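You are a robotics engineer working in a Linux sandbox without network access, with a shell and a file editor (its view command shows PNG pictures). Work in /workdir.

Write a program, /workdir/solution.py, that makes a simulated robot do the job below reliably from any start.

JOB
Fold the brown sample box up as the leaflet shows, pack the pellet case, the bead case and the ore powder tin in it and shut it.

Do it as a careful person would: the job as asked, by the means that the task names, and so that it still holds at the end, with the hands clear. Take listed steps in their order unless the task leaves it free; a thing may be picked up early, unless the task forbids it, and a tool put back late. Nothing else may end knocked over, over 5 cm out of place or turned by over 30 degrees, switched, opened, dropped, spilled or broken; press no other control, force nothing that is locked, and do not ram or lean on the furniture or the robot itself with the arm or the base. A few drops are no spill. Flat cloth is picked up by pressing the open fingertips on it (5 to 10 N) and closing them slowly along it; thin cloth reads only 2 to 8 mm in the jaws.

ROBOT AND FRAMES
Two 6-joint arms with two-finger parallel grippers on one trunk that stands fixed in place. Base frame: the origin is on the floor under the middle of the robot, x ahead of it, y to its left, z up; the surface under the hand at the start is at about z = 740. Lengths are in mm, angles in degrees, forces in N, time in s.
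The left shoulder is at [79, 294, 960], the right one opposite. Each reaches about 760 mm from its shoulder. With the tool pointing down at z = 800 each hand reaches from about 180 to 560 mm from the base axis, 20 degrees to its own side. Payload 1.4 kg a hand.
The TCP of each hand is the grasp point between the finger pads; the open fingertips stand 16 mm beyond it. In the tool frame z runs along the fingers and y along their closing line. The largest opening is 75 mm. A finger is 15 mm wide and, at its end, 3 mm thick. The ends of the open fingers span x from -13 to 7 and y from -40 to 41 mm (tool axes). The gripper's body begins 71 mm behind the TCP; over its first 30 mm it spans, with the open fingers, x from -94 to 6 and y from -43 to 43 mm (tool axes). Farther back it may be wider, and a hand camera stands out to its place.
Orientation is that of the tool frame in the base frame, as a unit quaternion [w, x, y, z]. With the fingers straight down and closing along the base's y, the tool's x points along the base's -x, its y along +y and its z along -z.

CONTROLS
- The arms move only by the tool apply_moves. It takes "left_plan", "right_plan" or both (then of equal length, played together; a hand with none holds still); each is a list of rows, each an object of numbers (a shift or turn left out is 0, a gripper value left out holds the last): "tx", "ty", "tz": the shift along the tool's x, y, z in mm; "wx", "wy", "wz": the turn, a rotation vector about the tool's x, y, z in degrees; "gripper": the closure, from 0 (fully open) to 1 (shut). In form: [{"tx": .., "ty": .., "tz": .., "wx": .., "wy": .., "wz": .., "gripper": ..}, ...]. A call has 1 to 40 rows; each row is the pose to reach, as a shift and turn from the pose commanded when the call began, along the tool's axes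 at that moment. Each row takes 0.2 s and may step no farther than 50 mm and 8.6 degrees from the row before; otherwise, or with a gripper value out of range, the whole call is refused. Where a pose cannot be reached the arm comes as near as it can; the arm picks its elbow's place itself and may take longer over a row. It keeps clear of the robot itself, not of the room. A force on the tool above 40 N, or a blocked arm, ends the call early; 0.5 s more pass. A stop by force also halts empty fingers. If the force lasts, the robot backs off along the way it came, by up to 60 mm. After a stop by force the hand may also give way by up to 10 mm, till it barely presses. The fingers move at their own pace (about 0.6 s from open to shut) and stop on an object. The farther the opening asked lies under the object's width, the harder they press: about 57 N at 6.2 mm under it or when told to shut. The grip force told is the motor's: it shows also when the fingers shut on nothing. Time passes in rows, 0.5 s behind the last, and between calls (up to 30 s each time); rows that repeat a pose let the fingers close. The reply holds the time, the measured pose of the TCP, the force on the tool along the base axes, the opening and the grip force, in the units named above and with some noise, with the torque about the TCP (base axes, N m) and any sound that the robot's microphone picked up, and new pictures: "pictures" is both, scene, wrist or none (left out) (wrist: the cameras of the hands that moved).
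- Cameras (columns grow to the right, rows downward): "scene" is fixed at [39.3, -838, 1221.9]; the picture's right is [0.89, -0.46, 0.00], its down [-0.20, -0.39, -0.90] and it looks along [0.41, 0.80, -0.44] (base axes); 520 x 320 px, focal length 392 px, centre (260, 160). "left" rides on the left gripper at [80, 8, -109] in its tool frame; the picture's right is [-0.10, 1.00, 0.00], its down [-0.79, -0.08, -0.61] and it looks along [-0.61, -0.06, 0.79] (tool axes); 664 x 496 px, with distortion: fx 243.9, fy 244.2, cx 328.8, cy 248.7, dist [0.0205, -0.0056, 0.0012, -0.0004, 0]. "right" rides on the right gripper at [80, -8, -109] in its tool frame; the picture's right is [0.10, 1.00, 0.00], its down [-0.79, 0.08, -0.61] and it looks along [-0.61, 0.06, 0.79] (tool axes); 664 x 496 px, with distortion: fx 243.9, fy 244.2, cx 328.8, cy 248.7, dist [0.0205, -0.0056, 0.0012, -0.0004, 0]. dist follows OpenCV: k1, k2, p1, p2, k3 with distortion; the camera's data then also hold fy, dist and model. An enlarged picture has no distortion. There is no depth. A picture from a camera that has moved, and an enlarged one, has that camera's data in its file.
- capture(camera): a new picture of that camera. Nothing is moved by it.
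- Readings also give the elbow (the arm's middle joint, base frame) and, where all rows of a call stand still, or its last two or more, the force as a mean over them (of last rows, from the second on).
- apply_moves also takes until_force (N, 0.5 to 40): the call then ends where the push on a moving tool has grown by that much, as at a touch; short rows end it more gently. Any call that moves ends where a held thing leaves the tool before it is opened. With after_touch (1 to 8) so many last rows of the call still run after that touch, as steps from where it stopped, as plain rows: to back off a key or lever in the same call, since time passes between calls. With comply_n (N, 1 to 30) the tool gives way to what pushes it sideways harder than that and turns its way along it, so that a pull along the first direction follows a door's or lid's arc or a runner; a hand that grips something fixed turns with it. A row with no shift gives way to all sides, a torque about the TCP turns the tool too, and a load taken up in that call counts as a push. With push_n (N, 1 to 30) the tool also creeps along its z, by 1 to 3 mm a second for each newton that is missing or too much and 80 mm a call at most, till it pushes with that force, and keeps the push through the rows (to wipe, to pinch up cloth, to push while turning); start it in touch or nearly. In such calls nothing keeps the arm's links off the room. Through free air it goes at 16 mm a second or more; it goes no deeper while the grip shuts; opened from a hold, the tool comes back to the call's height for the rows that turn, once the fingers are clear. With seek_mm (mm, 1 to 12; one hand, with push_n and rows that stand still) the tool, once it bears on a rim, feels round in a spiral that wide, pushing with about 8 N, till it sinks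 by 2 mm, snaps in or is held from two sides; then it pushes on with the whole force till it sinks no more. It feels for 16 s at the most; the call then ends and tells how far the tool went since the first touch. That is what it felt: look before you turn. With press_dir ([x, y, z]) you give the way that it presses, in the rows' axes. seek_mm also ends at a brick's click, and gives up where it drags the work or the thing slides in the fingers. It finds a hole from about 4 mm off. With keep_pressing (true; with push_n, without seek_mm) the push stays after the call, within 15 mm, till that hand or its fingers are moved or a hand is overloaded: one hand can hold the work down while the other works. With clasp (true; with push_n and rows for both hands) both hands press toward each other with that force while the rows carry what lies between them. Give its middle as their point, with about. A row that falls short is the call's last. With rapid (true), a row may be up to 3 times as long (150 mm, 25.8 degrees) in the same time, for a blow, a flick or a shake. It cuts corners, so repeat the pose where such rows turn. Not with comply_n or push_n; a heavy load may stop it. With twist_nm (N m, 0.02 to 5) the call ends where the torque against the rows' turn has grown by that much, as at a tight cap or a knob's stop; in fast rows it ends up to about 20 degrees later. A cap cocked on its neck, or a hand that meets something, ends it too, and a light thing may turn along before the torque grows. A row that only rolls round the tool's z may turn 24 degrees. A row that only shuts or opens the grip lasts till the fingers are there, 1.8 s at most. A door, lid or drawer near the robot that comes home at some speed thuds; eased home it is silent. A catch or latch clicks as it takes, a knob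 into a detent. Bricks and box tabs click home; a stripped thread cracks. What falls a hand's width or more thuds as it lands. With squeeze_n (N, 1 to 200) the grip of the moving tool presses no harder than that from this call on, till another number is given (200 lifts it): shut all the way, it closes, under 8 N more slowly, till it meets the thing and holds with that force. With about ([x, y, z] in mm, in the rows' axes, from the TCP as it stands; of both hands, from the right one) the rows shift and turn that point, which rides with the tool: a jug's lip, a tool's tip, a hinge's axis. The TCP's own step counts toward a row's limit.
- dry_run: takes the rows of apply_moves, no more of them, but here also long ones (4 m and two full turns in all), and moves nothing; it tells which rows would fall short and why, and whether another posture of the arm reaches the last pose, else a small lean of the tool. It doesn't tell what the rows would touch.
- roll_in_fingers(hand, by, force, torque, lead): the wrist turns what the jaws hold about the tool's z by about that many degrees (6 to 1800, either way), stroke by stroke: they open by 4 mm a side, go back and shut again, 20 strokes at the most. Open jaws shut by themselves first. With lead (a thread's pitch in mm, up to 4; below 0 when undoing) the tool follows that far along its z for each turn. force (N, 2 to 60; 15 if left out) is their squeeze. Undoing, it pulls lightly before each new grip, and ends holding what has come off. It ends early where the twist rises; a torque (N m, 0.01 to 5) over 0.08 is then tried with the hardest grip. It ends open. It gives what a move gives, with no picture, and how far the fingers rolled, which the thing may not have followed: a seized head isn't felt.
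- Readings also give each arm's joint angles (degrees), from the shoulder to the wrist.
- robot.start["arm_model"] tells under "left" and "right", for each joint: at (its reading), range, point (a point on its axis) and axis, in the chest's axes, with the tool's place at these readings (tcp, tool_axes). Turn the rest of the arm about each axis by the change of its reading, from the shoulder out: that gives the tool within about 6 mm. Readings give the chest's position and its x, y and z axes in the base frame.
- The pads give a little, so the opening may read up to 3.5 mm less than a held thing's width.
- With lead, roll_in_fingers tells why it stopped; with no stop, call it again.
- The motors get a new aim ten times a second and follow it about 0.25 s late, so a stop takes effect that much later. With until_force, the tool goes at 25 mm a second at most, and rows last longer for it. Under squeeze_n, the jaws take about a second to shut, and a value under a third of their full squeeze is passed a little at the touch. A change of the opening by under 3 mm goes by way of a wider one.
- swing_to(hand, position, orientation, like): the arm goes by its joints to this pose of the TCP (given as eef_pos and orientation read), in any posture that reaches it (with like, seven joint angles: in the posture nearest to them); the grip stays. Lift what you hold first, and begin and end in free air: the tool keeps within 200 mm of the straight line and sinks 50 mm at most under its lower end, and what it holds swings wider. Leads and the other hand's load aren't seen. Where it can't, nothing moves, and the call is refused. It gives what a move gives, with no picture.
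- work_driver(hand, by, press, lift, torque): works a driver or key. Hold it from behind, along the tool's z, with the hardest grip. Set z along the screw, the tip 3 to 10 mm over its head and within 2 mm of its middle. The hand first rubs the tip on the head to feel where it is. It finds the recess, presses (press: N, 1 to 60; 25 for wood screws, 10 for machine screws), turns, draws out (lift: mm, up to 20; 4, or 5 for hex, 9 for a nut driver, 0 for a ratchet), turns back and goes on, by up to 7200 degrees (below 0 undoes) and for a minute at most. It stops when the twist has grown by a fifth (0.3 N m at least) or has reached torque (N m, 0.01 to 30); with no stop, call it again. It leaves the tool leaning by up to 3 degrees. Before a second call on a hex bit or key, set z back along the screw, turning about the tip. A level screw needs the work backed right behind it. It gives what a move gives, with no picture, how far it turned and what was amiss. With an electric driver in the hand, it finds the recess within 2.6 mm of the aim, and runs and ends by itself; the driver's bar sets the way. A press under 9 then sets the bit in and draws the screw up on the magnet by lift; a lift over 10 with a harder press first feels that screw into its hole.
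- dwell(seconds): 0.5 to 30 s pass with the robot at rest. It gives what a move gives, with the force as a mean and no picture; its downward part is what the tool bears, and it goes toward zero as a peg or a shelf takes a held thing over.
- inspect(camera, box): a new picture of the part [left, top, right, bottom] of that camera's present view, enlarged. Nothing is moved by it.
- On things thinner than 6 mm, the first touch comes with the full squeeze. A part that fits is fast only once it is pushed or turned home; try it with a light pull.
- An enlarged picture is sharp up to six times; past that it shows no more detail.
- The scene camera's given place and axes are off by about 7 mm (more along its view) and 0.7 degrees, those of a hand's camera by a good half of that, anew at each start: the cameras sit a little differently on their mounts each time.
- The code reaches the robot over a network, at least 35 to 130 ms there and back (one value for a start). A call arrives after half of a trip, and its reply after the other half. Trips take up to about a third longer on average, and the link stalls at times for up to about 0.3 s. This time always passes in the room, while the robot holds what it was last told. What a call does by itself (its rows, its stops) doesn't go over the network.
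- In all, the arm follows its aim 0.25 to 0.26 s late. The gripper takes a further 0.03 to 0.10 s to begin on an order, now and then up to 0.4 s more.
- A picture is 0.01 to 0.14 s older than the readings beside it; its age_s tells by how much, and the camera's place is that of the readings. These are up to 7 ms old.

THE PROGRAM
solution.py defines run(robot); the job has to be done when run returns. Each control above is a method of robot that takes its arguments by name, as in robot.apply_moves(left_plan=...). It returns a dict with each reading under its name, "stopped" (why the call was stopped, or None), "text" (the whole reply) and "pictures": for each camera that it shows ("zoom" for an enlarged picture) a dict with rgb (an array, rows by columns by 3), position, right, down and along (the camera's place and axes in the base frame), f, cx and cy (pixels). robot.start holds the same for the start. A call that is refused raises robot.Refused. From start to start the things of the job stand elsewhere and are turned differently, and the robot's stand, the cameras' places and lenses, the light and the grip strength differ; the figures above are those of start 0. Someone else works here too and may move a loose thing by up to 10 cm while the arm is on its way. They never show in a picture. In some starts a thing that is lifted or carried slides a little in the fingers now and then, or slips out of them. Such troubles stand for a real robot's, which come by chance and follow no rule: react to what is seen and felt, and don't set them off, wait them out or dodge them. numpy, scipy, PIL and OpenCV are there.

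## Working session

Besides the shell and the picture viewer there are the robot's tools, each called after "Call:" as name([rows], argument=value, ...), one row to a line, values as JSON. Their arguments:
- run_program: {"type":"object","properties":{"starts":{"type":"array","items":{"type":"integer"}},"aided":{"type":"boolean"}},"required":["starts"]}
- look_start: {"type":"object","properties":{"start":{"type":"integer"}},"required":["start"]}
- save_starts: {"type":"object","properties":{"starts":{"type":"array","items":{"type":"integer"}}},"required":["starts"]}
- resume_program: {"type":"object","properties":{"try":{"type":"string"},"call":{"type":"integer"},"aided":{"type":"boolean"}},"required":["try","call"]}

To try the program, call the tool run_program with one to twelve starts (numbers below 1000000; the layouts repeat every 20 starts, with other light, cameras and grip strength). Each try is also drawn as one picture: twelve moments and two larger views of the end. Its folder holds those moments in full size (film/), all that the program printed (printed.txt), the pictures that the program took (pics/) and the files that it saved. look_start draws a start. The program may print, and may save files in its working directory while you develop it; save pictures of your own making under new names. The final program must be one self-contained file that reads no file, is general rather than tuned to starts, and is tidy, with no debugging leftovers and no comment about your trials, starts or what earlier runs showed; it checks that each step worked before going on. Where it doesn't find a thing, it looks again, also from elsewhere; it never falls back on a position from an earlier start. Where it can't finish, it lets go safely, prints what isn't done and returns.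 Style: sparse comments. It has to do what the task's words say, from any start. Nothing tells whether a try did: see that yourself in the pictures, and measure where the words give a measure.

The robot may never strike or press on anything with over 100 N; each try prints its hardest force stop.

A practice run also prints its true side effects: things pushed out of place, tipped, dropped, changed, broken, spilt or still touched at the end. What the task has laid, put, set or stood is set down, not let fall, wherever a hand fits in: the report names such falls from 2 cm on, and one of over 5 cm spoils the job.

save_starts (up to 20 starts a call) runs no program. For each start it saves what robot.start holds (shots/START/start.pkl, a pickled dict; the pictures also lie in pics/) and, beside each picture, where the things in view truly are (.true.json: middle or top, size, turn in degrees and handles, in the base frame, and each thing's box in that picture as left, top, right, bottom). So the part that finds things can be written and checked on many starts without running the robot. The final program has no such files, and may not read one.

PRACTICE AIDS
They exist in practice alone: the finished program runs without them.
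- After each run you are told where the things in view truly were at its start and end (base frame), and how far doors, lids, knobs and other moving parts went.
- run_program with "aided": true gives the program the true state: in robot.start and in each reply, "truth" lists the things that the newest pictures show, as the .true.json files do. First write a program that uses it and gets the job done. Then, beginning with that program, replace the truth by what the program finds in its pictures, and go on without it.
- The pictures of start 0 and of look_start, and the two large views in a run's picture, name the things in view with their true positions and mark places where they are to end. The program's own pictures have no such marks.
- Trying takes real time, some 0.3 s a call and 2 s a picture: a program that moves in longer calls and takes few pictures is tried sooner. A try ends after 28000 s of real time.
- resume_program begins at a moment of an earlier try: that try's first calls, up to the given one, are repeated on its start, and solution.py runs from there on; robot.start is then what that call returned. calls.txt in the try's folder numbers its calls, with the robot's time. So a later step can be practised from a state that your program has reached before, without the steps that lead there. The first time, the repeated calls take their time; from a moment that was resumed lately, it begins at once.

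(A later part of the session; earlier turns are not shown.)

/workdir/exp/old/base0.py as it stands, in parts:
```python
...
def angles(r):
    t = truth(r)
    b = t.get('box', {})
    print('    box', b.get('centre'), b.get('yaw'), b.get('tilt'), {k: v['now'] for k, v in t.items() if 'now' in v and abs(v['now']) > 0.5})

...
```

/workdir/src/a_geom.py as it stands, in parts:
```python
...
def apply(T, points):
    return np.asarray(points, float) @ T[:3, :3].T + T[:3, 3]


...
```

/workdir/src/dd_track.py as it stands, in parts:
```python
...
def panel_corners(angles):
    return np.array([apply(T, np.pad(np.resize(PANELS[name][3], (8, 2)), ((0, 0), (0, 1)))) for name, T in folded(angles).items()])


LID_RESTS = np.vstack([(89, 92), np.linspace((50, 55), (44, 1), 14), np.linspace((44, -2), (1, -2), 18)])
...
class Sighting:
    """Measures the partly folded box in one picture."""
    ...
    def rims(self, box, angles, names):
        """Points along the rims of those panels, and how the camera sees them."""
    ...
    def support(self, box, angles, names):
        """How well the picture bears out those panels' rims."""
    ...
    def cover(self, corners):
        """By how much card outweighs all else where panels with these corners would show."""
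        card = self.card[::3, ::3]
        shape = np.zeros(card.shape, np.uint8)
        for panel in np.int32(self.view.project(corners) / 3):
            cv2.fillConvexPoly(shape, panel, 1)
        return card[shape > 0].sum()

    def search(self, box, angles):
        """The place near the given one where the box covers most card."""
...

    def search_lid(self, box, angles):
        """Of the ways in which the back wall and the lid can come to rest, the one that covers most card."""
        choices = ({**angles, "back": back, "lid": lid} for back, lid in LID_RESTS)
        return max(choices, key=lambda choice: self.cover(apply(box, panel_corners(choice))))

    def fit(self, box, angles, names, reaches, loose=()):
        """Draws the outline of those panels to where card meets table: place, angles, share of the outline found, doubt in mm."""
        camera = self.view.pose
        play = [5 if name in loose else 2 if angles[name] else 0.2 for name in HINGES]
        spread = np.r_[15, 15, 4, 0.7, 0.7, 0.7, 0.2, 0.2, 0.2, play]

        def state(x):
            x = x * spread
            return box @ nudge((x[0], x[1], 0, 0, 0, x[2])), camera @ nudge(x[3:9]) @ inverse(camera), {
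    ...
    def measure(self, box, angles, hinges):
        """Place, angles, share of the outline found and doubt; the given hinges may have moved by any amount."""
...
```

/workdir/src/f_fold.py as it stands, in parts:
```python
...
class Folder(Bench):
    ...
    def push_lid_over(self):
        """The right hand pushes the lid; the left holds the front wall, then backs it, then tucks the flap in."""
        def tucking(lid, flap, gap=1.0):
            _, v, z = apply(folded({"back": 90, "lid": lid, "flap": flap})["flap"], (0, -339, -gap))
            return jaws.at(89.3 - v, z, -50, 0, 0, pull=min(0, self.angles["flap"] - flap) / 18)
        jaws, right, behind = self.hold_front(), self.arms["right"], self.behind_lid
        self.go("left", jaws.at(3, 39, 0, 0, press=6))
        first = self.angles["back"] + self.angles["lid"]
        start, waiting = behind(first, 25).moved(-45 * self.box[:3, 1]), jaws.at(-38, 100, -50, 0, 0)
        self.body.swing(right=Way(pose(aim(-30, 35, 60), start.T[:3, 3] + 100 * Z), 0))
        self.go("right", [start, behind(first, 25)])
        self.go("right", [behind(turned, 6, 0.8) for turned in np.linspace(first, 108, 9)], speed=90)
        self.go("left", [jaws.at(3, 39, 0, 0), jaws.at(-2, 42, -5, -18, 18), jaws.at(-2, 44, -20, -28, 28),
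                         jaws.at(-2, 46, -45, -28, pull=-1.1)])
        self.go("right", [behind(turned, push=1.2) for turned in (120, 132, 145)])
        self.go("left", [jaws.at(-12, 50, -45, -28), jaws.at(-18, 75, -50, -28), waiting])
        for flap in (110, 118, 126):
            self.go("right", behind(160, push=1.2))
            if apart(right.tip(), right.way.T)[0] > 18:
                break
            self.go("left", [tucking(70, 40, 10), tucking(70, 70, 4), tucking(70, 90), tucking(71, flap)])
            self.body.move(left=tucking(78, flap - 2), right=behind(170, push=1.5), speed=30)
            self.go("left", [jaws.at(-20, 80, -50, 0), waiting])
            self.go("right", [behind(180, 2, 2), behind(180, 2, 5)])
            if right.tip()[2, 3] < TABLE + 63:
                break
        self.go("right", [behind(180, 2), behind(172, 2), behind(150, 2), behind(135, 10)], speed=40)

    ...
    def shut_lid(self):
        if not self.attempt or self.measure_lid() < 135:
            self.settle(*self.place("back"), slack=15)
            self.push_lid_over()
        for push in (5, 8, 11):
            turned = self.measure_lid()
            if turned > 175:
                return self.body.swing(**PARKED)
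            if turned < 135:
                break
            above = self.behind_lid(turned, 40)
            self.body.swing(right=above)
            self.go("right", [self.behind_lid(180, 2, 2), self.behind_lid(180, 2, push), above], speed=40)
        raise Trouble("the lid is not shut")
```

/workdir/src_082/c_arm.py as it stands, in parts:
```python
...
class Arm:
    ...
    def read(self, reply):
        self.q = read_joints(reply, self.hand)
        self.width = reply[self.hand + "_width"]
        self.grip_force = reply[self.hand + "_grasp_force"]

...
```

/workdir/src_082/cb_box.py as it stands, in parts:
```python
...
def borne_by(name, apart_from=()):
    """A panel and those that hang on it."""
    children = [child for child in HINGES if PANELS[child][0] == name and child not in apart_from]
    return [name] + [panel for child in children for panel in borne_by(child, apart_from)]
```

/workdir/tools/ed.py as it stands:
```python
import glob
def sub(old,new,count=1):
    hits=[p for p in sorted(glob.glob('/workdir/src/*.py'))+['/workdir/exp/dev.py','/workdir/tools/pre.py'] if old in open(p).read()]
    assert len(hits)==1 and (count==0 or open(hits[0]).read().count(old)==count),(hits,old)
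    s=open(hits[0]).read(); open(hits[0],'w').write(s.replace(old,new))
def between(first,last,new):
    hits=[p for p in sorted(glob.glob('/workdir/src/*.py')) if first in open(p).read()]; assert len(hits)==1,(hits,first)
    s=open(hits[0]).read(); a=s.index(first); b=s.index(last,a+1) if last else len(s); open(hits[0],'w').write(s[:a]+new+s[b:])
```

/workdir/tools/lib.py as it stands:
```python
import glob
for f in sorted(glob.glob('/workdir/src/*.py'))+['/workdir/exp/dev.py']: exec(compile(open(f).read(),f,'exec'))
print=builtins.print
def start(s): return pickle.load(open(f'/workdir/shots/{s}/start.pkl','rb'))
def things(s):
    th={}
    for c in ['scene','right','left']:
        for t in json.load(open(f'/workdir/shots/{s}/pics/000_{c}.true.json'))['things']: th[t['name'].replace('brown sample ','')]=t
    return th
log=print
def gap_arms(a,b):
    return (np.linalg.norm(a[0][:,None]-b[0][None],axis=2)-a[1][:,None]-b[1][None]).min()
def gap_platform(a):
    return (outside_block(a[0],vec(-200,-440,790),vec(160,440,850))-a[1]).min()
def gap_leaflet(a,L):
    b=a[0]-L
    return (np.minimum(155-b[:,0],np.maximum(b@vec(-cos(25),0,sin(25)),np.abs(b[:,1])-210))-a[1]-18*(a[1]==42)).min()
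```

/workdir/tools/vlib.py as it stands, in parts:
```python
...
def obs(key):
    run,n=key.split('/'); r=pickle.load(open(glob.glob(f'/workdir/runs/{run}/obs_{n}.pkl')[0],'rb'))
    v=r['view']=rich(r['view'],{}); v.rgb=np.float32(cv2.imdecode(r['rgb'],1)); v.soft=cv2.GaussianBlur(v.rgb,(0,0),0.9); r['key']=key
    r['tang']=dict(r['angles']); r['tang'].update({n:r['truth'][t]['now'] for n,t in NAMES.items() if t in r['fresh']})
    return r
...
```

```bash
cd /workdir; cat tools/see.py | head -20; python3 tools/see.py 084_start108/418 084_start108/480; grep -h "measure_lid.* r \[" runs/0{78,81,84}_*/out.txt | grep -v 'FBE=' | sed -E 's/.* (s[01]\.[0-9]+) d[0-9.]+/\1/' | cut -c1-30 | tr '\n' ';'; echo; grep -h "raise_back.* l \[" runs/0{78,81,84}_*/out.txt | sed -E 's/.* (s[01]\.[0-9]+) d[0-9.]+.*(back=[0-9()]+).*/\1 \2/' | tr '\n' ';'
```

```text
# python3 tools/see.py run/n[:hinge=deg,...] ... : re-measures and draws
import sys
exec(open('/workdir/tools/vlib.py').read())
ims=[]
for a in sys.argv[1:]:
    k,*o=a.split(':'); r=obs(k); ang=dict(r['angles'])
    if o: ang.update({x.split('=')[0]:float(x.split('=')[1]) for x in o[0].split(',') if x})
    if r['hinges'] is None: ims.append(overlay(r['view'],r['box'],ang,k,lines=False)); continue
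    t=time.time(); B,A,s,d=Sighting(r['view']).measure(r['box'],ang,() if o else r['hinges'])
    print(k,r['where'],table_place(B),f's{s:.2f} d{d:.1f} {time.time()-t:.1f}s',*[f'{short(n)}={A[n]:.0f}({r["tang"][n]:.0f})' for n in HINGES if A[n]])
    ims.append(overlay(r['view'],B,A,k))
sheet(ims,min(len(ims),2 if len(ims)<5 else 3),scale=1 if len(ims)<5 else 0.75)
084_start108/418 measure_lid:1490 [ 406.1 -102.1   -3.9] s0.83 d1.2 0.2s front=90(90) top=80(80) inner=99(99) back=39(38) lid=-2(-1) flap=71(73) FS=93(91) FW=92(92) FFE=90(90) FBE=89(88) NS=91(91) NW=93(93) NFE=90(90) NBE=88(88)
084_start108/480 measure_lid:1493 [ 413.6 -143.1   -6.2] s0.90 d1.4 0.4s front=91(90) top=80(80) inner=99(99) back=83(40) lid=92(124) flap=56(73) FS=92(88) FW=92(92) FFE=90(90) FBE=88(172) NS=87(88) NW=93(113) NFE=90(90) NBE=88(172)
s0.95 lid=89(94);s0.96 lid=88(94);s0.92 lid=88(94);s0.96 lid=89(94);s0.93 lid=89(94);s0.96 lid=89(94);s0.97 lid=88(94);s0.99 lid=91(94);s0.92 lid=89(94);s0.97 lid=91(94);s0.91 lid=90(94);s0.92 lid=89(94);s0.82 lid=90(94);s0.95 lid=88(94);s0.96 lid=88(94);s0.92 lid=91(94);s0.92 lid=90(94);s0.91 lid=89(94);s0.94 top=80(87) lid=90(93);s0.97 lid=89(94);s0.93 lid=91(94);s0.96 lid=89(94) flap=73(86);s0.99 lid=91(94) flap=73(86);s0.96 lid=89(94) flap=72(86);s0.91 lid=90(94) flap=72(86);s0.94 lid=89(94) flap=72(86);s0.93 lid=89(94) flap=73(86);s0.99 lid=90(94) flap=71(86);s0.99 lid=90(94) flap=73(86);s0.94 lid=89(94) flap=72(86);
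s0.87 back=28;s0.88 back=26;s0.90 back=28;s0.86 back=36;s0.92 back=28;s0.95 back=25;s0.94 back=27;s0.91 back=25;s0.88 back=27;s0.89 back=28;s0.83 back=30;s0.89 back=26;s0.85 back=26;s0.88 back=29;s0.93 back=28;s0.90 back=25;s0.95 back=26;s0.88 back=28;s0.81 back=32;s0.94 back=25;s0.88 back=26;s0.94 back=24;s0.81 back=39;s0.93 back=25;s0.95 back=27;s0.86 back=25;s0.89 back=27;s0.85 back=26;s0.93 back=24;s0.82 back=35;s0.90 back=26;
```

View /workdir/pics/v.png

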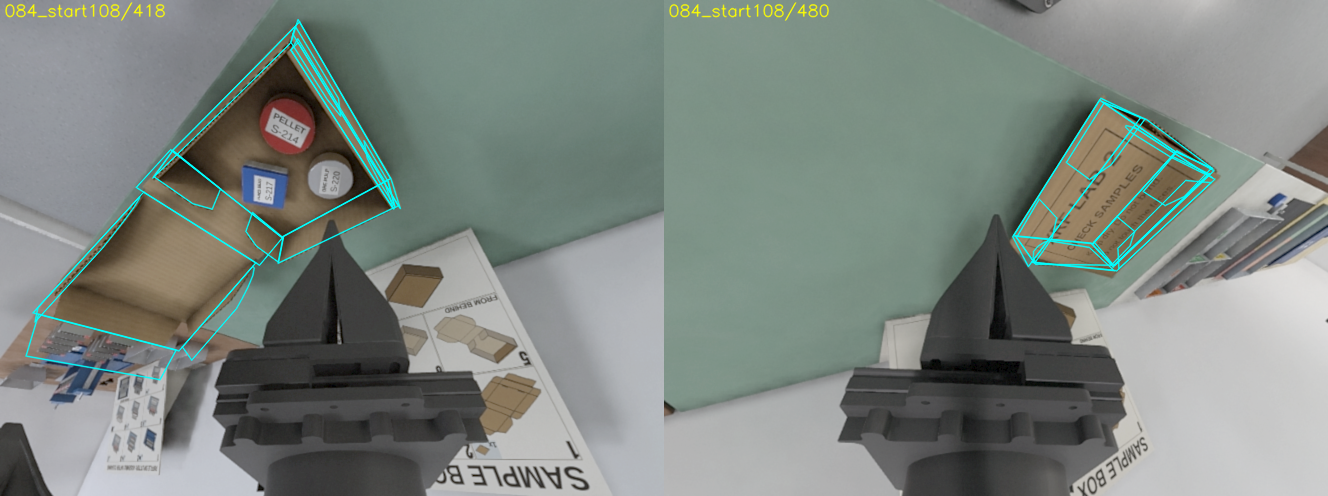

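```bash
cd /workdir; cat > tools/lidall.py <<'E'
import sys
exec(open('/workdir/tools/vlib.py').read())
out=[]
for d in sorted(glob.glob('runs/06[4-7]_*')+glob.glob('runs/07[89]_*')+glob.glob('runs/08[0-9]_*')):
    if not os.path.exists(d+'/out.txt'): continue
    for n in sorted(set(re.findall(r'#(\d+) t\d+ (?:raise_back|measure_lid|shut_lid)\S* l \[',open(d+'/out.txt').read())))[:3]:
        try: r=obs(f'{d[5:]}/{n}')
        except Exception as e: continue
        if not r['hinges'] or 'back' not in r['hinges']: continue
        S=Sighting(r['view']); got={}
        def spy(box,angles,S=S):
            ch=[{**angles,'back':b,'lid':l} for b,l in LID_RESTS]
            got['c']=np.array([S.cover(apply(box,panel_corners(c))) for c in ch]); got['s']=np.array([S.support(box,c,borne_by('back')) for c in ch])
            return Sighting.search_lid(S,box,angles)
        S.search_lid=spy
        B,A,s,_=S.measure(r['box'],r['angles'],r['hinges'])
        out.append((f'{d[5:]}/{n}',r['where'][:5],A['back'],A['lid'],s,r['tang']['back'],r['tang']['lid'],got['c'],got['s']))
pickle.dump(out,open('/tmp/lidall.pkl','wb'))
E
time python3 tools/lidall.py; cat > /tmp/l2.py <<'E'
import sys; sys.path.insert(0,'tools')
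from lib import *
out=pickle.load(open('/tmp/lidall.pkl','rb'))
for w in (0,100,300,1000,3000,1e6):
    print(w,'raise:',' '.join(f'{LID_RESTS[(o[7]+w*o[8]).argmax()][0]:.0f}' for o in out if o[1]=='raise'))
    print('   other bad:',[(o[0],*LID_RESTS[(o[7]+w*o[8]).argmax()].round().tolist(),round(o[6])) for o in out if o[1]!='raise' and abs(LID_RESTS[(o[7]+w*o[8]).argmax()][1]-o[6])>9 and '108' not in o[0]])
E
python3 /tmp/l2.py
```

```text
0 raise: 26 36 26 34 29 26 34 34 31 26 29 29 36 31 26 34 26 26 34 26 29 29 34 29 34 31 26 29 31 26 29 26 29 34 34 29 34 39 34 26 34 26 31 34 34 29 26 34 34 29 29 34 34 26 26 26 41 31 31 26 31 29 26 36 29
   other bad: [('064_start19/439', 50.0, 55.0, 5), ('066_start27/518', 46.0, 18.0, 34), ('066_start27/522', 45.0, 13.0, 34)]
100 raise: 26 36 26 34 29 26 34 31 26 26 26 29 36 31 26 31 26 26 34 26 29 29 34 29 31 31 26 29 31 26 26 26 29 26 34 29 34 31 26 26 34 26 31 34 31 29 26 34 34 26 29 29 26 26 26 26 29 26 31 26 31 29 26 36 29
   other bad: [('064_start19/439', 50.0, 55.0, 5), ('066_start27/518', 45.0, 9.0, 34), ('066_start27/522', 45.0, 13.0, 34)]
300 raise: 26 36 26 34 29 26 34 26 26 26 26 29 26 31 26 31 26 26 34 26 26 29 26 26 26 31 26 29 31 26 26 26 26 26 26 29 29 31 26 26 34 26 26 34 26 26 26 29 29 26 26 26 26 26 26 26 29 26 29 26 26 29 26 34 26
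   other bad: [('064_start19/439', 50.0, 55.0, 5), ('066_start27/518', 45.0, 9.0, 34), ('066_start27/522', 45.0, 9.0, 34)]
1000 raise: 26 26 26 26 29 26 26 26 26 26 26 26 26 26 26 26 26 26 26 26 26 29 26 26 26 24 26 26 26 26 26 26 26 26 26 26 26 26 26 26 26 26 26 26 26 26 26 29 29 26 26 26 26 26 26 26 26 26 26 26 26 29 26 26 26
   other bad: [('064_start19/439', 47.0, 26.0, 5), ('066_start27/518', 45.0, 9.0, 34), ('066_start27/522', 45.0, 9.0, 34)]
3000 raise: 26 21 26 26 26 26 26 26 26 26 24 26 26 24 26 26 26 26 26 26 26 26 26 24 26 24 26 26 26 26 26 26 26 26 26 26 26 26 26 26 26 26 26 26 26 26 26 26 26 26 26 26 26 26 26 26 24 26 26 24 26 26 26 26 26
   other bad: [('064_start19/439', 48.0, 34.0, 5), ('066_start27/518', 45.0, 9.0, 34), ('066_start27/522', 45.0, 9.0, 34)]
1000000.0 raise: 21 21 26 21 24 26 26 26 26 26 24 26 24 24 26 26 24 26 26 26 26 26 26 24 26 24 26 26 26 26 26 24 26 26 26 26 26 26 26 26 26 26 24 26 24 24 26 26 26 26 26 26 26 26 26 26 24 24 26 24 24 26 26 26 26
   other bad: [('066_start27/518', 45.0, 9.0, 34), ('066_start27/522', 45.0, 9.0, 34)]
real	0m49.134s
user	0m47.343s
sys	0m1.562s
```

```bash
cd /workdir; PYTHONPATH=tools python3 - <<'E'
from ed import *
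between("    def search_lid(self","    def fit(self",'''    def search_lid(self, box, angles):
        """Of the ways in which the back wall and the lid can come to rest, the one that best fits the card and its rims."""
        def merit(choice):
            return self.cover(apply(box, panel_corners(choice))) + 2000 * self.support(box, choice, borne_by("back"))
        return max(({**angles, "back": back, "lid": lid} for back, lid in LID_RESTS), key=merit)

''')
sub('''        first = self.angles["back"] + self.angles["lid"]
        start,''','''        first = min(self.angles["back"], 26) + self.angles["lid"]
        start,''')
E
python3 tools/lidall.py; cat > /tmp/l3.py <<'E'
import sys
exec(open('/workdir/tools/vlib.py').read())
out=pickle.load(open('/tmp/lidall.pkl','rb'))
a=np.array([o[2:5] for o in out if o[1]=='raise']); print('raise',len(a),a.min(0).round(2).tolist(),a.max(0).round(2).tolist())
a=np.array([o[2:5] for o in out if o[1]!='raise' and 90<o[6]<96]); print('shut',len(a),a.min(0).round(2).tolist(),a.max(0).round(2).tolist())
print([(o[0],round(o[2]),round(o[3]),round(o[4],2),round(o[6])) for o in out if o[1]!='raise' and not 90<o[6]<96])
res=[]
for d in sorted(glob.glob('runs/078_*')+glob.glob('runs/08[14]_*')):
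    for n in sorted(set(re.findall(r'#(\d+) t\d+ measure_lid\S* r \[',open(d+'/out.txt').read()))):
        r=obs(f'{d[5:]}/{n}'); B,A,s,_=Sighting(r['view']).measure(r['box'],r['angles'],r['hinges']); res.append(f"{A['back']:.0f}+{A['lid']:.0f}")
print(*res)
E
python3 /tmp/l3.py | sed 's/np.float64//g'; cat tools/moved.py | head -12; python3 tools/moved.py 084 | tail
```

```text
raise 65 [23.25, -3.39, 0.84] [27.14, -0.29, 0.95]
shut 49 [88.63, 88.93, 0.94] [90.08, 93.29, 0.99]
[('064_start10/411', 25, 0, (0.86), 0), ('064_start19/429', 23, -1, (0.9), 0), ('064_start19/439', 46, 34, (0.2), 5), ('064_start26/453', 26, -2, (0.86), -2), ('064_start26/456', 26, -2, (0.86), -2), ('064_start34/420', 22, -1, (0.89), 0), ('066_start27/518', 44, 8, (0.84), 34), ('066_start27/522', 43, 8, (0.82), 34), ('067_start57/427', 25, -2, (0.88), -2), ('067_start57/435', 25, -2, (0.88), -3), ('084_start108/418', 24, -3, (0.9), -1), ('084_start108/422', 24, -2, (0.9), -1)]
90+89 90+88 91+88 90+89 89+89 90+89 91+88 88+91 90+89 88+90 89+90 90+89 89+90 90+88 91+88 88+91 89+90 90+89 88+90 90+89 87+91 90+89 85+88 89+85 83+91 83+92 83+92 87+91 90+89 89+90 89+89 89+89 88+90 89+90 90+89
exec(open('/workdir/tools/vlib.py').read())
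import sys
rng=np.random.default_rng(1); n=bad=lost=0
for k in allobs(sys.argv[1])[::int(sys.argv[2])]:
    r=obs(k)
    if r['hinges'] is None or 'shut' in r['where']: continue
    S=Sighting(r['view']); B0,A0,s0,d0=S.measure(r['box'],r['angles'],r['hinges'])
    if s0<.78: continue
    a=rng.uniform(0,7); d=rng.uniform(40,110); P=r['box']@pose(about(Z,rng.uniform(-15,15)),(d*np.cos(a),d*np.sin(a),0))
    t0=time.time(); B,A,s,dd=S.measure(P,r['angles'],r['hinges']); e=table_place(B)-table_place(B0); n+=1
    if np.abs(e).max()>3: lost+=1; bad+=s>.78 and dd<4; print(k,r['where'],round(d),e,f'{s:.2f} {dd:.1f} {time.time()-t0:.0f}s')
print(n,lost,bad)Traceback (most recent call last):
  File "/workdir/tools/moved.py", line 4, in <module>
    for k in allobs(sys.argv[1])[::int(sys.argv[2])]:
                                       ~~~~~~~~^^^
IndexError: list index out of range
```

```bash
cd /workdir; PYTHONPATH=tools python3 - <<'E'
from ed import *
sub("            if turned > 175:",'            if turned > 176 and self.angles["back"] > 85:')
E
cat > tools/leafmove.py <<'E'
import glob,pickle,re,sys
for d in sorted(sum((glob.glob(f'runs/{p}*') for p in sys.argv[1:]),[])):
    last=None
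    for n in sorted(int(re.search(r'obs_(\d+)',f)[1]) for f in glob.glob(d+'/obs_*')):
        r=pickle.load(open(f'{d}/obs_{n}.pkl','rb')); k='sample box leaflet'
        if k in r['fresh']:
            t=r['truth'][k]; now=(*t['centre'],t['yaw'])
            if last and now!=last[0]: print(d,last,'->',now,n,r['where'])
            last=now,n,r['where']
E
python3 tools/leafmove.py 078 081 084
```

```text
runs/078_start73 ((576.0, -230.0, 885.0, -90.0), 71, 'measure_panel:1192') -> (577.0, -230.0, 885.0, -90.0) 79 measure_panel:1192
runs/078_start77 ((577.0, -130.0, 885.0, -90.0), 336, 'fold_front:1369') -> (579.0, -129.0, 885.0, -89.0) 358 fold_front:1377
runs/081_start66 ((577.0, -130.0, 885.0, -90.0), 74, 'measure_panel:1193') -> (579.0, -130.0, 885.0, -89.0) 85 measure_panel:1193
runs/081_start76 ((576.0, -230.0, 885.0, -90.0), 99, 'measure_panel:1193') -> (577.0, -230.0, 885.0, -90.0) 107 measure_panel:1193
runs/081_start76 ((577.0, -230.0, 885.0, -90.0), 107, 'measure_panel:1193') -> (579.0, -230.0, 885.0, -90.0) 118 measure_panel:1193
runs/084_start126 ((577.0, -130.0, 885.0, -90.0), 74, 'measure_panel:1194') -> (579.0, -130.0, 885.0, -89.0) 85 measure_panel:1194
runs/084_start133 ((576.0, -230.0, 885.0, -90.0), 89, 'measure_panel:1194') -> (578.0, -230.0, 885.0, -90.0) 100 measure_panel:1194
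```

```bash
cd /workdir; cat src/*.py > solution.py; python3 -c "import solution"; rm -rf src_085; cp -r src src_085; md5sum solution.py
```

```text
7fd1c3dc3ce0d76d1a0f336614d9f8d6  solution.py
```

Call:
run_program(starts=[128,139,148,135,137,138,140,142,143,145,146,151])

```text
start 128: the program ran to its end; ended at 872 s after 449 calls; force stops 0; side effects: none; picture: runs/085_start128/film.png
truly, at the start (base frame, mm): brown sample box middle [440.0, -103.0, 741.0], turned 166.0 degrees; pellet case middle [480.0, 141.0, 749.0], turned -20.0 degrees; brown sample box inside top [439.0, -105.0, 743.0], turned 166.0 degrees; bead case middle [583.0, 228.0, 749.0], turned -129.0 degrees; ore powder tin middle [619.0, 123.0, 749.0], turned 105.0 degrees; brown sample box right back ear middle [304.0, -187.0, 741.0], turned to 0.0 degrees (shut 90.0, open 0.0); brown sample box right side middle [332.0, -76.0, 741.0], turned to -0.0 degrees (shut 90.0, open 0.0); brown sample box back wall middle [411.0, -215.0, 741.0], turned to -0.0 degrees (shut 90.0, open 0.0); brown sample box right front ear middle [361.0, 36.0, 741.0], turned to -0.0 degrees (shut 90.0, open 0.0); brown sample box right lid wing middle [285.0, -301.0, 741.0], turned to 0.0 degrees (shut 90.0, open 0.0); brown sample box lid middle [383.0, -322.0, 741.0], turned to -0.0 degrees (shut 90.0, open 0.0); brown sample box front wall middle [468.0, 9.0, 741.0], turned to -0.0 degrees (shut 90.0, open 0.0); brown sample box wall top middle [476.0, 38.0, 741.0], turned to -0.0 degrees (shut 90.0, open 0.0); brown sample box left back ear middle [518.0, -242.0, 741.0], turned to 0.0 degrees (shut 90.0, open 0.0); brown sample box left side middle [547.0, -131.0, 741.0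], turned to -0.0 degrees (shut 90.0, open 0.0); brown sample box inner wall middle [483.0, 66.0, 741.0], turned to -0.0 degrees (shut 90.0, open 0.0)
truly, at the end (base frame, mm): brown sample box middle [415.0, -101.0, 741.0], turned 180.0 degrees; brown sample box wall top middle [415.0, -15.0, 795.0], turned to 79.6 degrees (shut 90.0, open 0.0); brown sample box right front ear middle [361.0, -15.0, 768.0], turned to 89.6 degrees (shut 90.0, open 0.0); brown sample box front wall middle [415.0, -12.0, 768.0], turned to 89.6 degrees (shut 90.0, open 0.0); brown sample box inner wall middle [415.0, -19.0, 770.0], turned to 99.5 degrees (shut 90.0, open 0.0); brown sample box lid flap middle [415.0, -23.0, 766.0], turned to 85.6 degrees (shut 90.0, open 0.0); brown sample box right back ear middle [361.0, -187.0, 768.0], turned to 89.5 degrees (shut 90.0, open 0.0); brown sample box back wall middle [415.0, -191.0, 768.0], turned to 88.0 degrees (shut 90.0, open 0.0); brown sample box right side middle [331.0, -101.0, 768.0], turned to 90.5 degrees (shut 90.0, open 0.0); brown sample box lid middle [415.0, -108.0, 791.0], turned to 94.3 degrees (shut 90.0, open 0.0); brown sample box right lid wing middle [336.0, -105.0, 770.0], turned to 91.2 degrees (shut 90.0, open 0.0); clean marker middle [373.0, 500.0, 749.0], turned -90.0 degrees; brown sample box left side middle [499.0, -101.0, 768.0], turned to 91.0 degrees (shut 90.0, open 0.0); chute middle [393.0, -723.0, 765.0], turned -90.0 degrees; chute middle [478.0, -723.0, 765.0], turned 90.0 degrees; cloth tray middle [556.0, 479.0, 755.0], turned -90.0 degrees
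truly, parts that move: brown sample box right back ear turns from 90 (shut) to 0 (open) degrees: 0 at the start, -0.6 to 170.2 on the way, 89.5 at the end; brown sample box right side turns from 90 (shut) to 0 (open) degrees: -0 at the start, -0 to 129.7 on the way, 90.5 at the end; brown sample box back wall turns from 90 (shut) to 0 (open) degrees: -0 at the start, -1.2 to 90.5 on the way, 88 at the end; brown sample box right front ear turns from 90 (shut) to 0 (open) degrees: -0 at the start, -0 to 148.1 on the way, 89.6 at the end; brown sample box right lid wing turns from 90 (shut) to 0 (open) degrees: 0 at the start, 0 to 172 on the way, 91.2 at the end; brown sample box lid turns from 90 (shut) to 0 (open) degrees: -0 at the start, -1.3 to 94.5 on the way, 94.3 at the end; brown sample box front wall turns from 90 (shut) to 0 (open) degrees: -0 at the start, -0.1 to 90.6 on the way, 89.6 at the end; brown sample box wall top turns from 90 (shut) to 0 (open) degrees: -0 at the start, -0.3 to 97.6 on the way, 79.6 at the end
While making room: the left hand does not hold the pellet case.
The box is folded, packed and shut.

start 139: the program ran to its end; ended at 937 s after 468 calls; force stops 0; side effects: none; picture: runs/085_start139/film.png
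truly, at the start (base frame, mm): brown sample box middle [435.0, -233.0, 741.0], turned -171.0 degrees; pellet case middle [390.0, 97.0, 749.0], turned -116.0 degrees; brown sample box inside top [436.0, -234.0, 743.0], turned -171.0 degrees; bead case middle [388.0, 12.0, 749.0], turned -63.0 degrees; ore powder tin middle [627.0, -16.0, 749.0], turned -22.0 degrees; clean marker middle [323.0, 400.0, 749.0], turned -90.0 degrees; brown sample box right front ear middle [308.0, -137.0, 741.0], turned to -0.0 degrees (shut 90.0, open 0.0); cloth tray middle [506.0, 379.0, 755.0], turned -90.0 degrees; brown sample box right side middle [326.0, -250.0, 741.0], turned to -0.0 degrees (shut 90.0, open 0.0); brown sample box front wall middle [417.0, -118.0, 741.0], turned to -0.0 degrees (shut 90.0, open 0.0); brown sample box wall top middle [412.0, -89.0, 741.0], turned to -0.0 degrees (shut 90.0, open 0.0); brown sample box inner wall middle [408.0, -60.0, 741.0], turned to -0.0 degrees (shut 90.0, open 0.0); brown sample box right back ear middle [344.0, -364.0, 741.0], turned to 0.0 degrees (shut 90.0, open 0.0); brown sample box left front ear middle [526.0, -102.0, 741.0], turned to -0.0 degrees (shut 90.0, open 0.0); brown sample box back wall middle [453.0, -347.0, 741.0], turned to -0.0 degrees (shut 90.0, open 0.0); brown sample box left side middle [545.0, -215.0, 741.0], turned to -0.0 degrees (shut 90.0, open 0.0)
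truly, at the end (base frame, mm): brown sample box middle [378.0, -93.0, 741.0], turned -178.0 degrees; brown sample box wall top middle [374.0, -7.0, 795.0], turned to 79.7 degrees (shut 90.0, open 0.0); brown sample box front wall middle [374.0, -3.0, 768.0], turned to 89.6 degrees (shut 90.0, open 0.0); brown sample box inner wall middle [375.0, -10.0, 770.0], turned to 99.4 degrees (shut 90.0, open 0.0); brown sample box lid flap middle [375.0, -15.0, 770.0], turned to 86.6 degrees (shut 90.0, open 0.0); cloth tray middle [506.0, 379.0, 755.0], turned -90.0 degrees; brown sample box lid middle [378.0, -100.0, 793.0], turned to 93.3 degrees (shut 90.0, open 0.0); brown sample box back wall middle [382.0, -183.0, 768.0], turned to 87.7 degrees (shut 90.0, open 0.0); brown sample box right side middle [295.0, -96.0, 768.0], turned to 91.0 degrees (shut 90.0, open 0.0); brown sample box right lid wing middle [300.0, -100.0, 772.0], turned to 92.3 degrees (shut 90.0, open 0.0); brown sample box left side middle [462.0, -89.0, 768.0], turned to 90.5 degrees (shut 90.0, open 0.0); sample box leaflet middle [680.0, -282.0, 885.0], turned -90.0 degrees
truly, parts that move: brown sample box right front ear turns from 90 (shut) to 0 (open) degrees: -0 at the start, -0 to 149.6 on the way, 89.6 at the end; brown sample box right side turns from 90 (shut) to 0 (open) degrees: -0 at the start, -0 to 126.8 on the way, 91 at the end; brown sample box front wall turns from 90 (shut) to 0 (open) degrees: -0 at the start, -0 to 90.5 on the way, 89.6 at the end; brown sample box wall top turns from 90 (shut) to 0 (open) degrees: -0 at the start, -0.2 to 97.7 on the way, 79.7 at the end; brown sample box inner wall turns from 90 (shut) to 0 (open) degrees: -0 at the start, -0 to 111.4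 on the way, 99.4 at the end; brown sample box right back ear turns from 90 (shut) to 0 (open) degrees: 0 at the start, 0 to 170.6 on the way, 89.5 at the end; brown sample box left front ear turns from 90 (shut) to 0 (open) degrees: -0 at the start, -2.1 to 151.1 on the way, 89.6 at the end; brown sample box back wall turns from 90 (shut) to 0 (open) degrees: -0 at the start, -0.7 to 90.5 on the way, 87.7 at the end
While making room: the left hand does not hold the bead case.
The box is folded, packed and shut.

start 148: the program ran to its end; ended at 874 s after 427 calls; force stops 1, the hardest at 40 N; side effects: none; picture: runs/085_start148/film.png
truly, at the start (base frame, mm): brown sample box middle [440.0, -103.0, 741.0], turned 166.0 degrees; pellet case middle [480.0, 141.0, 749.0], turned -20.0 degrees; brown sample box inside top [439.0, -105.0, 743.0], turned 166.0 degrees; bead case middle [583.0, 228.0, 749.0], turned -129.0 degrees; ore powder tin middle [619.0, 123.0, 749.0], turned 105.0 degrees; brown sample box right side middle [332.0, -76.0, 741.0], turned to -0.0 degrees (shut 90.0, open 0.0); brown sample box right back ear middle [304.0, -187.0, 741.0], turned to 0.0 degrees (shut 90.0, open 0.0); brown sample box back wall middle [411.0, -215.0, 741.0], turned to -0.0 degrees (shut 90.0, open 0.0); clean marker middle [373.0, 500.0, 749.0], turned -90.0 degrees; brown sample box right front ear middle [361.0, 36.0, 741.0], turned to -0.0 degrees (shut 90.0, open 0.0); brown sample box right lid wing middle [285.0, -301.0, 741.0], turned to 0.0 degrees (shut 90.0, open 0.0); brown sample box front wall middle [468.0, 9.0, 741.0], turned to -0.0 degrees (shut 90.0, open 0.0); brown sample box wall top middle [476.0, 38.0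, 741.0], turned to -0.0 degrees (shut 90.0, open 0.0); brown sample box lid middle [383.0, -322.0, 741.0], turned to -0.0 degrees (shut 90.0, open 0.0); brown sample box left side middle [547.0, -131.0, 741.0], turned to -0.0 degrees (shut 90.0, open 0.0); brown sample box left back ear middle [518.0, -242.0, 741.0], turned to 0.0 degrees (shut 90.0, open 0.0)
truly, at the end (base frame, mm): brown sample box middle [421.0, -103.0, 741.0], turned 179.0 degrees; brown sample box wall top middle [422.0, -17.0, 795.0], turned to 79.7 degrees (shut 90.0, open 0.0); brown sample box right front ear middle [368.0, -17.0, 768.0], turned to 89.6 degrees (shut 90.0, open 0.0); brown sample box front wall middle [422.0, -14.0, 768.0], turned to 89.6 degrees (shut 90.0, open 0.0); brown sample box inner wall middle [422.0, -21.0, 770.0], turned to 99.4 degrees (shut 90.0, open 0.0); brown sample box lid flap middle [422.0, -26.0, 767.0], turned to 85.7 degrees (shut 90.0, open 0.0); brown sample box right back ear middle [365.0, -188.0, 768.0], turned to 89.5 degrees (shut 90.0, open 0.0); brown sample box back wall middle [419.0, -194.0, 768.0], turned to 87.8 degrees (shut 90.0, open 0.0); brown sample box right side middle [337.0, -102.0, 768.0], turned to 90.4 degrees (shut 90.0, open 0.0); brown sample box right lid wing middle [342.0, -106.0, 771.0], turned to 93.1 degrees (shut 90.0, open 0.0); brown sample box lid middle [421.0, -110.0, 792.0], turned to 94.1 degrees (shut 90.0, open 0.0); clean marker middle [373.0, 500.0, 749.0], turned -90.0 degrees; brown sample box left side middle [504.0, -105.0, 768.0], turned to 90.6 degrees (shut 90.0, open 0.0); chute middle [393.0, -723.0, 765.0], turned -90.0 degrees; chute middle [478.0, -723.0, 765.0], turned 90.0 degrees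; cloth tray middle [556.0, 479.0, 755.0], turned -90.0 degrees
truly, parts that move: brown sample box right side turns from 90 (shut) to 0 (open) degrees: -0 at the start, -0 to 130.3 on the way, 90.4 at the end; brown sample box right back ear turns from 90 (shut) to 0 (open) degrees: 0 at the start, -0.1 to 169.7 on the way, 89.5 at the end; brown sample box back wall turns from 90 (shut) to 0 (open) degrees: -0 at the start, -0.8 to 90.5 on the way, 87.8 at the end; brown sample box right front ear turns from 90 (shut) to 0 (open) degrees: -0 at the start, -0 to 148 on the way, 89.6 at the end; brown sample box right lid wing turns from 90 (shut) to 0 (open) degrees: 0 at the start, 0 to 172 on the way, 93.1 at the end; brown sample box front wall turns from 90 (shut) to 0 (open) degrees: -0 at the start, -0 to 90.5 on the way, 89.6 at the end; brown sample box wall top turns from 90 (shut) to 0 (open) degrees: -0 at the start, -0.2 to 94.3 on the way, 79.7 at the end; brown sample box lid turns from 90 (shut) to 0 (open) degrees: -0 at the start, -1.2 to 94.3 on the way, 94.1 at the end
While raising the wings and flap: an arm was held up.
The box is folded, packed and shut.

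start 135: the program ran to its end; ended at 806 s after 403 calls; force stops 0; side effects: none; picture: runs/085_start135/film.png
truly, at the start (base frame, mm): brown sample box middle [401.0, -140.0, 741.0], turned -170.0 degrees; pellet case middle [584.0, 260.0, 749.0], turned -132.0 degrees; brown sample box inside top [401.0, -142.0, 743.0], turned -170.0 degrees; bead case middle [413.0, 244.0, 749.0], turned 99.0 degrees; ore powder tin middle [467.0, 158.0, 749.0], turned -84.0 degrees; brown sample box right front ear middle [273.0, -45.0, 741.0], turned to -0.0 degrees (shut 90.0, open 0.0); brown sample box right side middle [292.0, -159.0, 741.0], turned to 0.0 degrees (shut 90.0, open 0.0); brown sample box inner wall middle [372.0, 32.0, 741.0], turned to -0.0 degrees (shut 90.0, open 0.0); brown sample box front wall middle [382.0, -26.0, 741.0], turned to -0.0 degrees (shut 90.0, open 0.0); brown sample box wall top middle [377.0, 3.0, 741.0], turned to -0.0 degrees (shut 90.0, open 0.0); brown sample box right back ear middle [311.0, -272.0, 741.0], turned to 0.0 degrees (shut 90.0, open 0.0); brown sample box left front ear middle [491.0, -8.0, 741.0], turned to -0.0 degrees (shut 90.0, open 0.0); brown sample box back wall middle [420.0, -254.0, 741.0], turned to -0.0 degrees (shut 90.0, open 0.0); brown sample box left side middle [510.0, -122.0, 741.0], turned to -0.0 degrees (shut 90.0, open 0.0); brown sample box left back ear middle [529.0, -235.0, 741.0], turned to 0.0 degrees (shut 90.0, open 0.0); brown sample box right lid wing middle [340.0, -383.0, 741.0], turned to 0.0 degrees (shut 90.0, open 0.0)
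truly, at the end (base frame, mm): brown sample box middle [404.0, -99.0, 741.0], turned 180.0 degrees; brown sample box wall top middle [405.0, -13.0, 795.0], turned to 80.5 degrees (shut 90.0, open 0.0); brown sample box right front ear middle [350.0, -13.0, 768.0], turned to 89.6 degrees (shut 90.0, open 0.0); brown sample box front wall middle [405.0, -9.0, 768.0], turned to 89.5 degrees (shut 90.0, open 0.0); brown sample box inner wall middle [405.0, -17.0, 769.0], turned to 98.6 degrees (shut 90.0, open 0.0); brown sample box lid flap middle [405.0, -21.0, 769.0], turned to 86.3 degrees (shut 90.0, open 0.0); brown sample box back wall middle [404.0, -189.0, 768.0], turned to 87.7 degrees (shut 90.0, open 0.0); brown sample box right back ear middle [350.0, -184.0, 768.0], turned to 89.5 degrees (shut 90.0, open 0.0); brown sample box lid middle [404.0, -106.0, 793.0], turned to 93.6 degrees (shut 90.0, open 0.0); chute middle [343.0, -673.0, 765.0], turned -90.0 degrees; brown sample box right side middle [321.0, -98.0, 768.0], turned to 90.5 degrees (shut 90.0, open 0.0); brown sample box right lid wing middle [326.0, -103.0, 772.0], turned to 91.7 degrees (shut 90.0, open 0.0); chute middle [428.0, -673.0, 765.0], turned 90.0 degrees; brown sample box left side middle [488.0, -99.0, 768.0], turned to 90.2 degrees (shut 90.0, open 0.0); chute middle [343.0, -721.0, 765.0], turned -90.0 degrees; chute middle [428.0, -721.0, 765.0], turned -90.0 degrees
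truly, parts that move: brown sample box right front ear turns from 90 (shut) to 0 (open) degrees: -0 at the start, -0.3 to 150 on the way, 89.6 at the end; brown sample box right side turns from 90 (shut) to 0 (open) degrees: 0 at the start, 0 to 134.3 on the way, 90.5 at the end; brown sample box inner wall turns from 90 (shut) to 0 (open) degrees: -0 at the start, -0 to 111.1 on the way, 98.6 at the end; brown sample box front wall turns from 90 (shut) to 0 (open) degrees: -0 at the start, -0 to 90.5 on the way, 89.5 at the end; brown sample box wall top turns from 90 (shut) to 0 (open) degrees: -0 at the start, -0.2 to 96.9 on the way, 80.5 at the end; brown sample box right back ear turns from 90 (shut) to 0 (open) degrees: 0 at the start, -0.2 to 169.8 on the way, 89.5 at the end; brown sample box left front ear turns from 90 (shut) to 0 (open) degrees: -0 at the start, -2.1 to 152 on the way, 89.6 at the end; brown sample box back wall turns from 90 (shut) to 0 (open) degrees: -0 at the start, -0.6 to 90.5 on the way, 87.7 at the end
The box is folded, packed and shut.

start 137: the program ran to its end; ended at 882 s after 435 calls; force stops 0; side effects: none; picture: runs/085_start137/film.png
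truly, at the start (base frame, mm): brown sample box middle [321.0, -139.0, 741.0], turned 171.0 degrees; pellet case middle [332.0, 177.0, 749.0], turned 163.0 degrees; brown sample box inside top [321.0, -140.0, 743.0], turned 171.0 degrees; bead case middle [510.0, 249.0, 749.0], turned 22.0 degrees; ore powder tin middle [579.0, 148.0, 749.0], turned 98.0 degrees; brown sample box right side middle [211.0, -121.0, 741.0], turned to -0.0 degrees (shut 90.0, open 0.0); brown sample box front wall middle [339.0, -24.0, 741.0], turned to -0.0 degrees (shut 90.0, open 0.0); clean marker middle [223.0, 550.0, 749.0], turned -90.0 degrees; brown sample box left side middle [430.0, -156.0, 741.0], turned to -0.0 degrees (shut 90.0, open 0.0); brown sample box wall top middle [344.0, 5.0, 741.0], turned to -0.0 degrees (shut 90.0, open 0.0); brown sample box back wall middle [303.0, -253.0, 741.0], turned to -0.0 degrees (shut 90.0, open 0.0); brown sample box right front ear middle [230.0, -8.0, 741.0], turned to -0.0 degrees (shut 90.0, open 0.0); brown sample box inner wall middle [348.0, 34.0, 741.0], turned to -0.0 degrees (shut 90.0, open 0.0); brown sample box left front ear middle [448.0, -42.0, 741.0], turned to -0.0 degrees (shut 90.0, open 0.0); brown sample box right back ear middle [194.0, -235.0, 741.0], turned to 0.0 degrees (shut 90.0, open 0.0); brown sample box left back ear middle [412.0, -269.0, 741.0], turned to 0.0 degrees (shut 90.0, open 0.0)
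truly, at the end (base frame, mm): brown sample box middle [373.0, -93.0, 741.0], turned -177.0 degrees; brown sample box wall top middle [369.0, -7.0, 795.0], turned to 79.5 degrees (shut 90.0, open 0.0); brown sample box front wall middle [369.0, -4.0, 768.0], turned to 89.6 degrees (shut 90.0, open 0.0); brown sample box inner wall middle [369.0, -11.0, 770.0], turned to 99.6 degrees (shut 90.0, open 0.0); brown sample box lid flap middle [369.0, -15.0, 766.0], turned to 85.7 degrees (shut 90.0, open 0.0); brown sample box back wall middle [377.0, -183.0, 768.0], turned to 88.1 degrees (shut 90.0, open 0.0); brown sample box lid middle [373.0, -99.0, 791.0], turned to 94.2 degrees (shut 90.0, open 0.0); brown sample box right side middle [289.0, -96.0, 768.0], turned to 91.0 degrees (shut 90.0, open 0.0); brown sample box right lid wing middle [294.0, -100.0, 770.0], turned to 92.9 degrees (shut 90.0, open 0.0); chute middle [328.0, -673.0, 765.0], turned 90.0 degrees; chute middle [243.0, -673.0, 765.0], turned -90.0 degrees; brown sample box left side middle [456.0, -89.0, 768.0], turned to 90.5 degrees (shut 90.0, open 0.0); chute middle [328.0, -721.0, 765.0], turned -90.0 degrees; chute middle [243.0, -721.0, 765.0], turned -90.0 degrees; sample box leaflet middle [578.0, -130.0, 885.0], turned -90.0 degrees; cloth tray middle [406.0, 529.0, 755.0], turned -90.0 degrees
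truly, parts that move: brown sample box right side turns from 90 (shut) to 0 (open) degrees: -0 at the start, -0 to 129.5 on the way, 91 at the end; brown sample box front wall turns from 90 (shut) to 0 (open) degrees: -0 at the start, -0 to 90.5 on the way, 89.6 at the end; brown sample box left side turns from 90 (shut) to 0 (open) degrees: -0 at the start, -0 to 137.2 on the way, 90.5 at the end; brown sample box wall top turns from 90 (shut) to 0 (open) degrees: -0 at the start, -0.3 to 97.5 on the way, 79.5 at the end; brown sample box back wall turns from 90 (shut) to 0 (open) degrees: -0 at the start, -1.1 to 90.5 on the way, 88.1 at the end; brown sample box right front ear turns from 90 (shut) to 0 (open) degrees: -0 at the start, -0 to 150.7 on the way, 89.6 at the end; brown sample box inner wall turns from 90 (shut) to 0 (open) degrees: -0 at the start, -0 to 111.2 on the way, 99.6 at the end; brown sample box left front ear turns from 90 (shut) to 0 (open) degrees: -0 at the start, -1.8 to 152 on the way, 89.6 at the end
The box is folded, packed and shut.

start 138: the program ran to its end; ended at 820 s after 410 calls; force stops 0; side effects: none; picture: runs/085_start138/film.png
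truly, at the start (base frame, mm): brown sample box middle [339.0, -124.0, 741.0], turned 176.0 degrees; pellet case middle [260.0, 181.0, 749.0], turned -87.0 degrees; brown sample box inside top [339.0, -126.0, 743.0], turned 176.0 degrees; bead case middle [485.0, 115.0, 749.0], turned -80.0 degrees; ore powder tin middle [594.0, 144.0, 749.0], turned 80.0 degrees; brown sample box right side middle [228.0, -117.0, 741.0], turned to -0.0 degrees (shut 90.0, open 0.0); brown sample box front wall middle [347.0, -9.0, 741.0], turned to -0.0 degrees (shut 90.0, open 0.0); brown sample box back wall middle [331.0, -240.0, 741.0], turned to -0.0 degrees (shut 90.0, open 0.0); brown sample box inner wall middle [351.0, 50.0, 741.0], turned to -0.0 degrees (shut 90.0, open 0.0); brown sample box right front ear middle [236.0, -2.0, 741.0], turned to -0.0 degrees (shut 90.0, open 0.0); brown sample box left side middle [449.0, -132.0, 741.0], turned to -0.0 degrees (shut 90.0, open 0.0); brown sample box right back ear middle [221.0, -232.0, 741.0], turned to 0.0 degrees (shut 90.0, open 0.0); brown sample box wall top middle [349.0, 21.0, 741.0], turned to -0.0 degrees (shut 90.0, open 0.0); brown sample box left front ear middle [457.0, -17.0, 741.0], turned to -0.0 degrees (shut 90.0, open 0.0); brown sample box left back ear middle [441.0, -246.0, 741.0], turned to 0.0 degrees (shut 90.0, open 0.0); brown sample box lid middle [324.0, -350.0, 741.0], turned to 0.0 degrees (shut 90.0, open 0.0)
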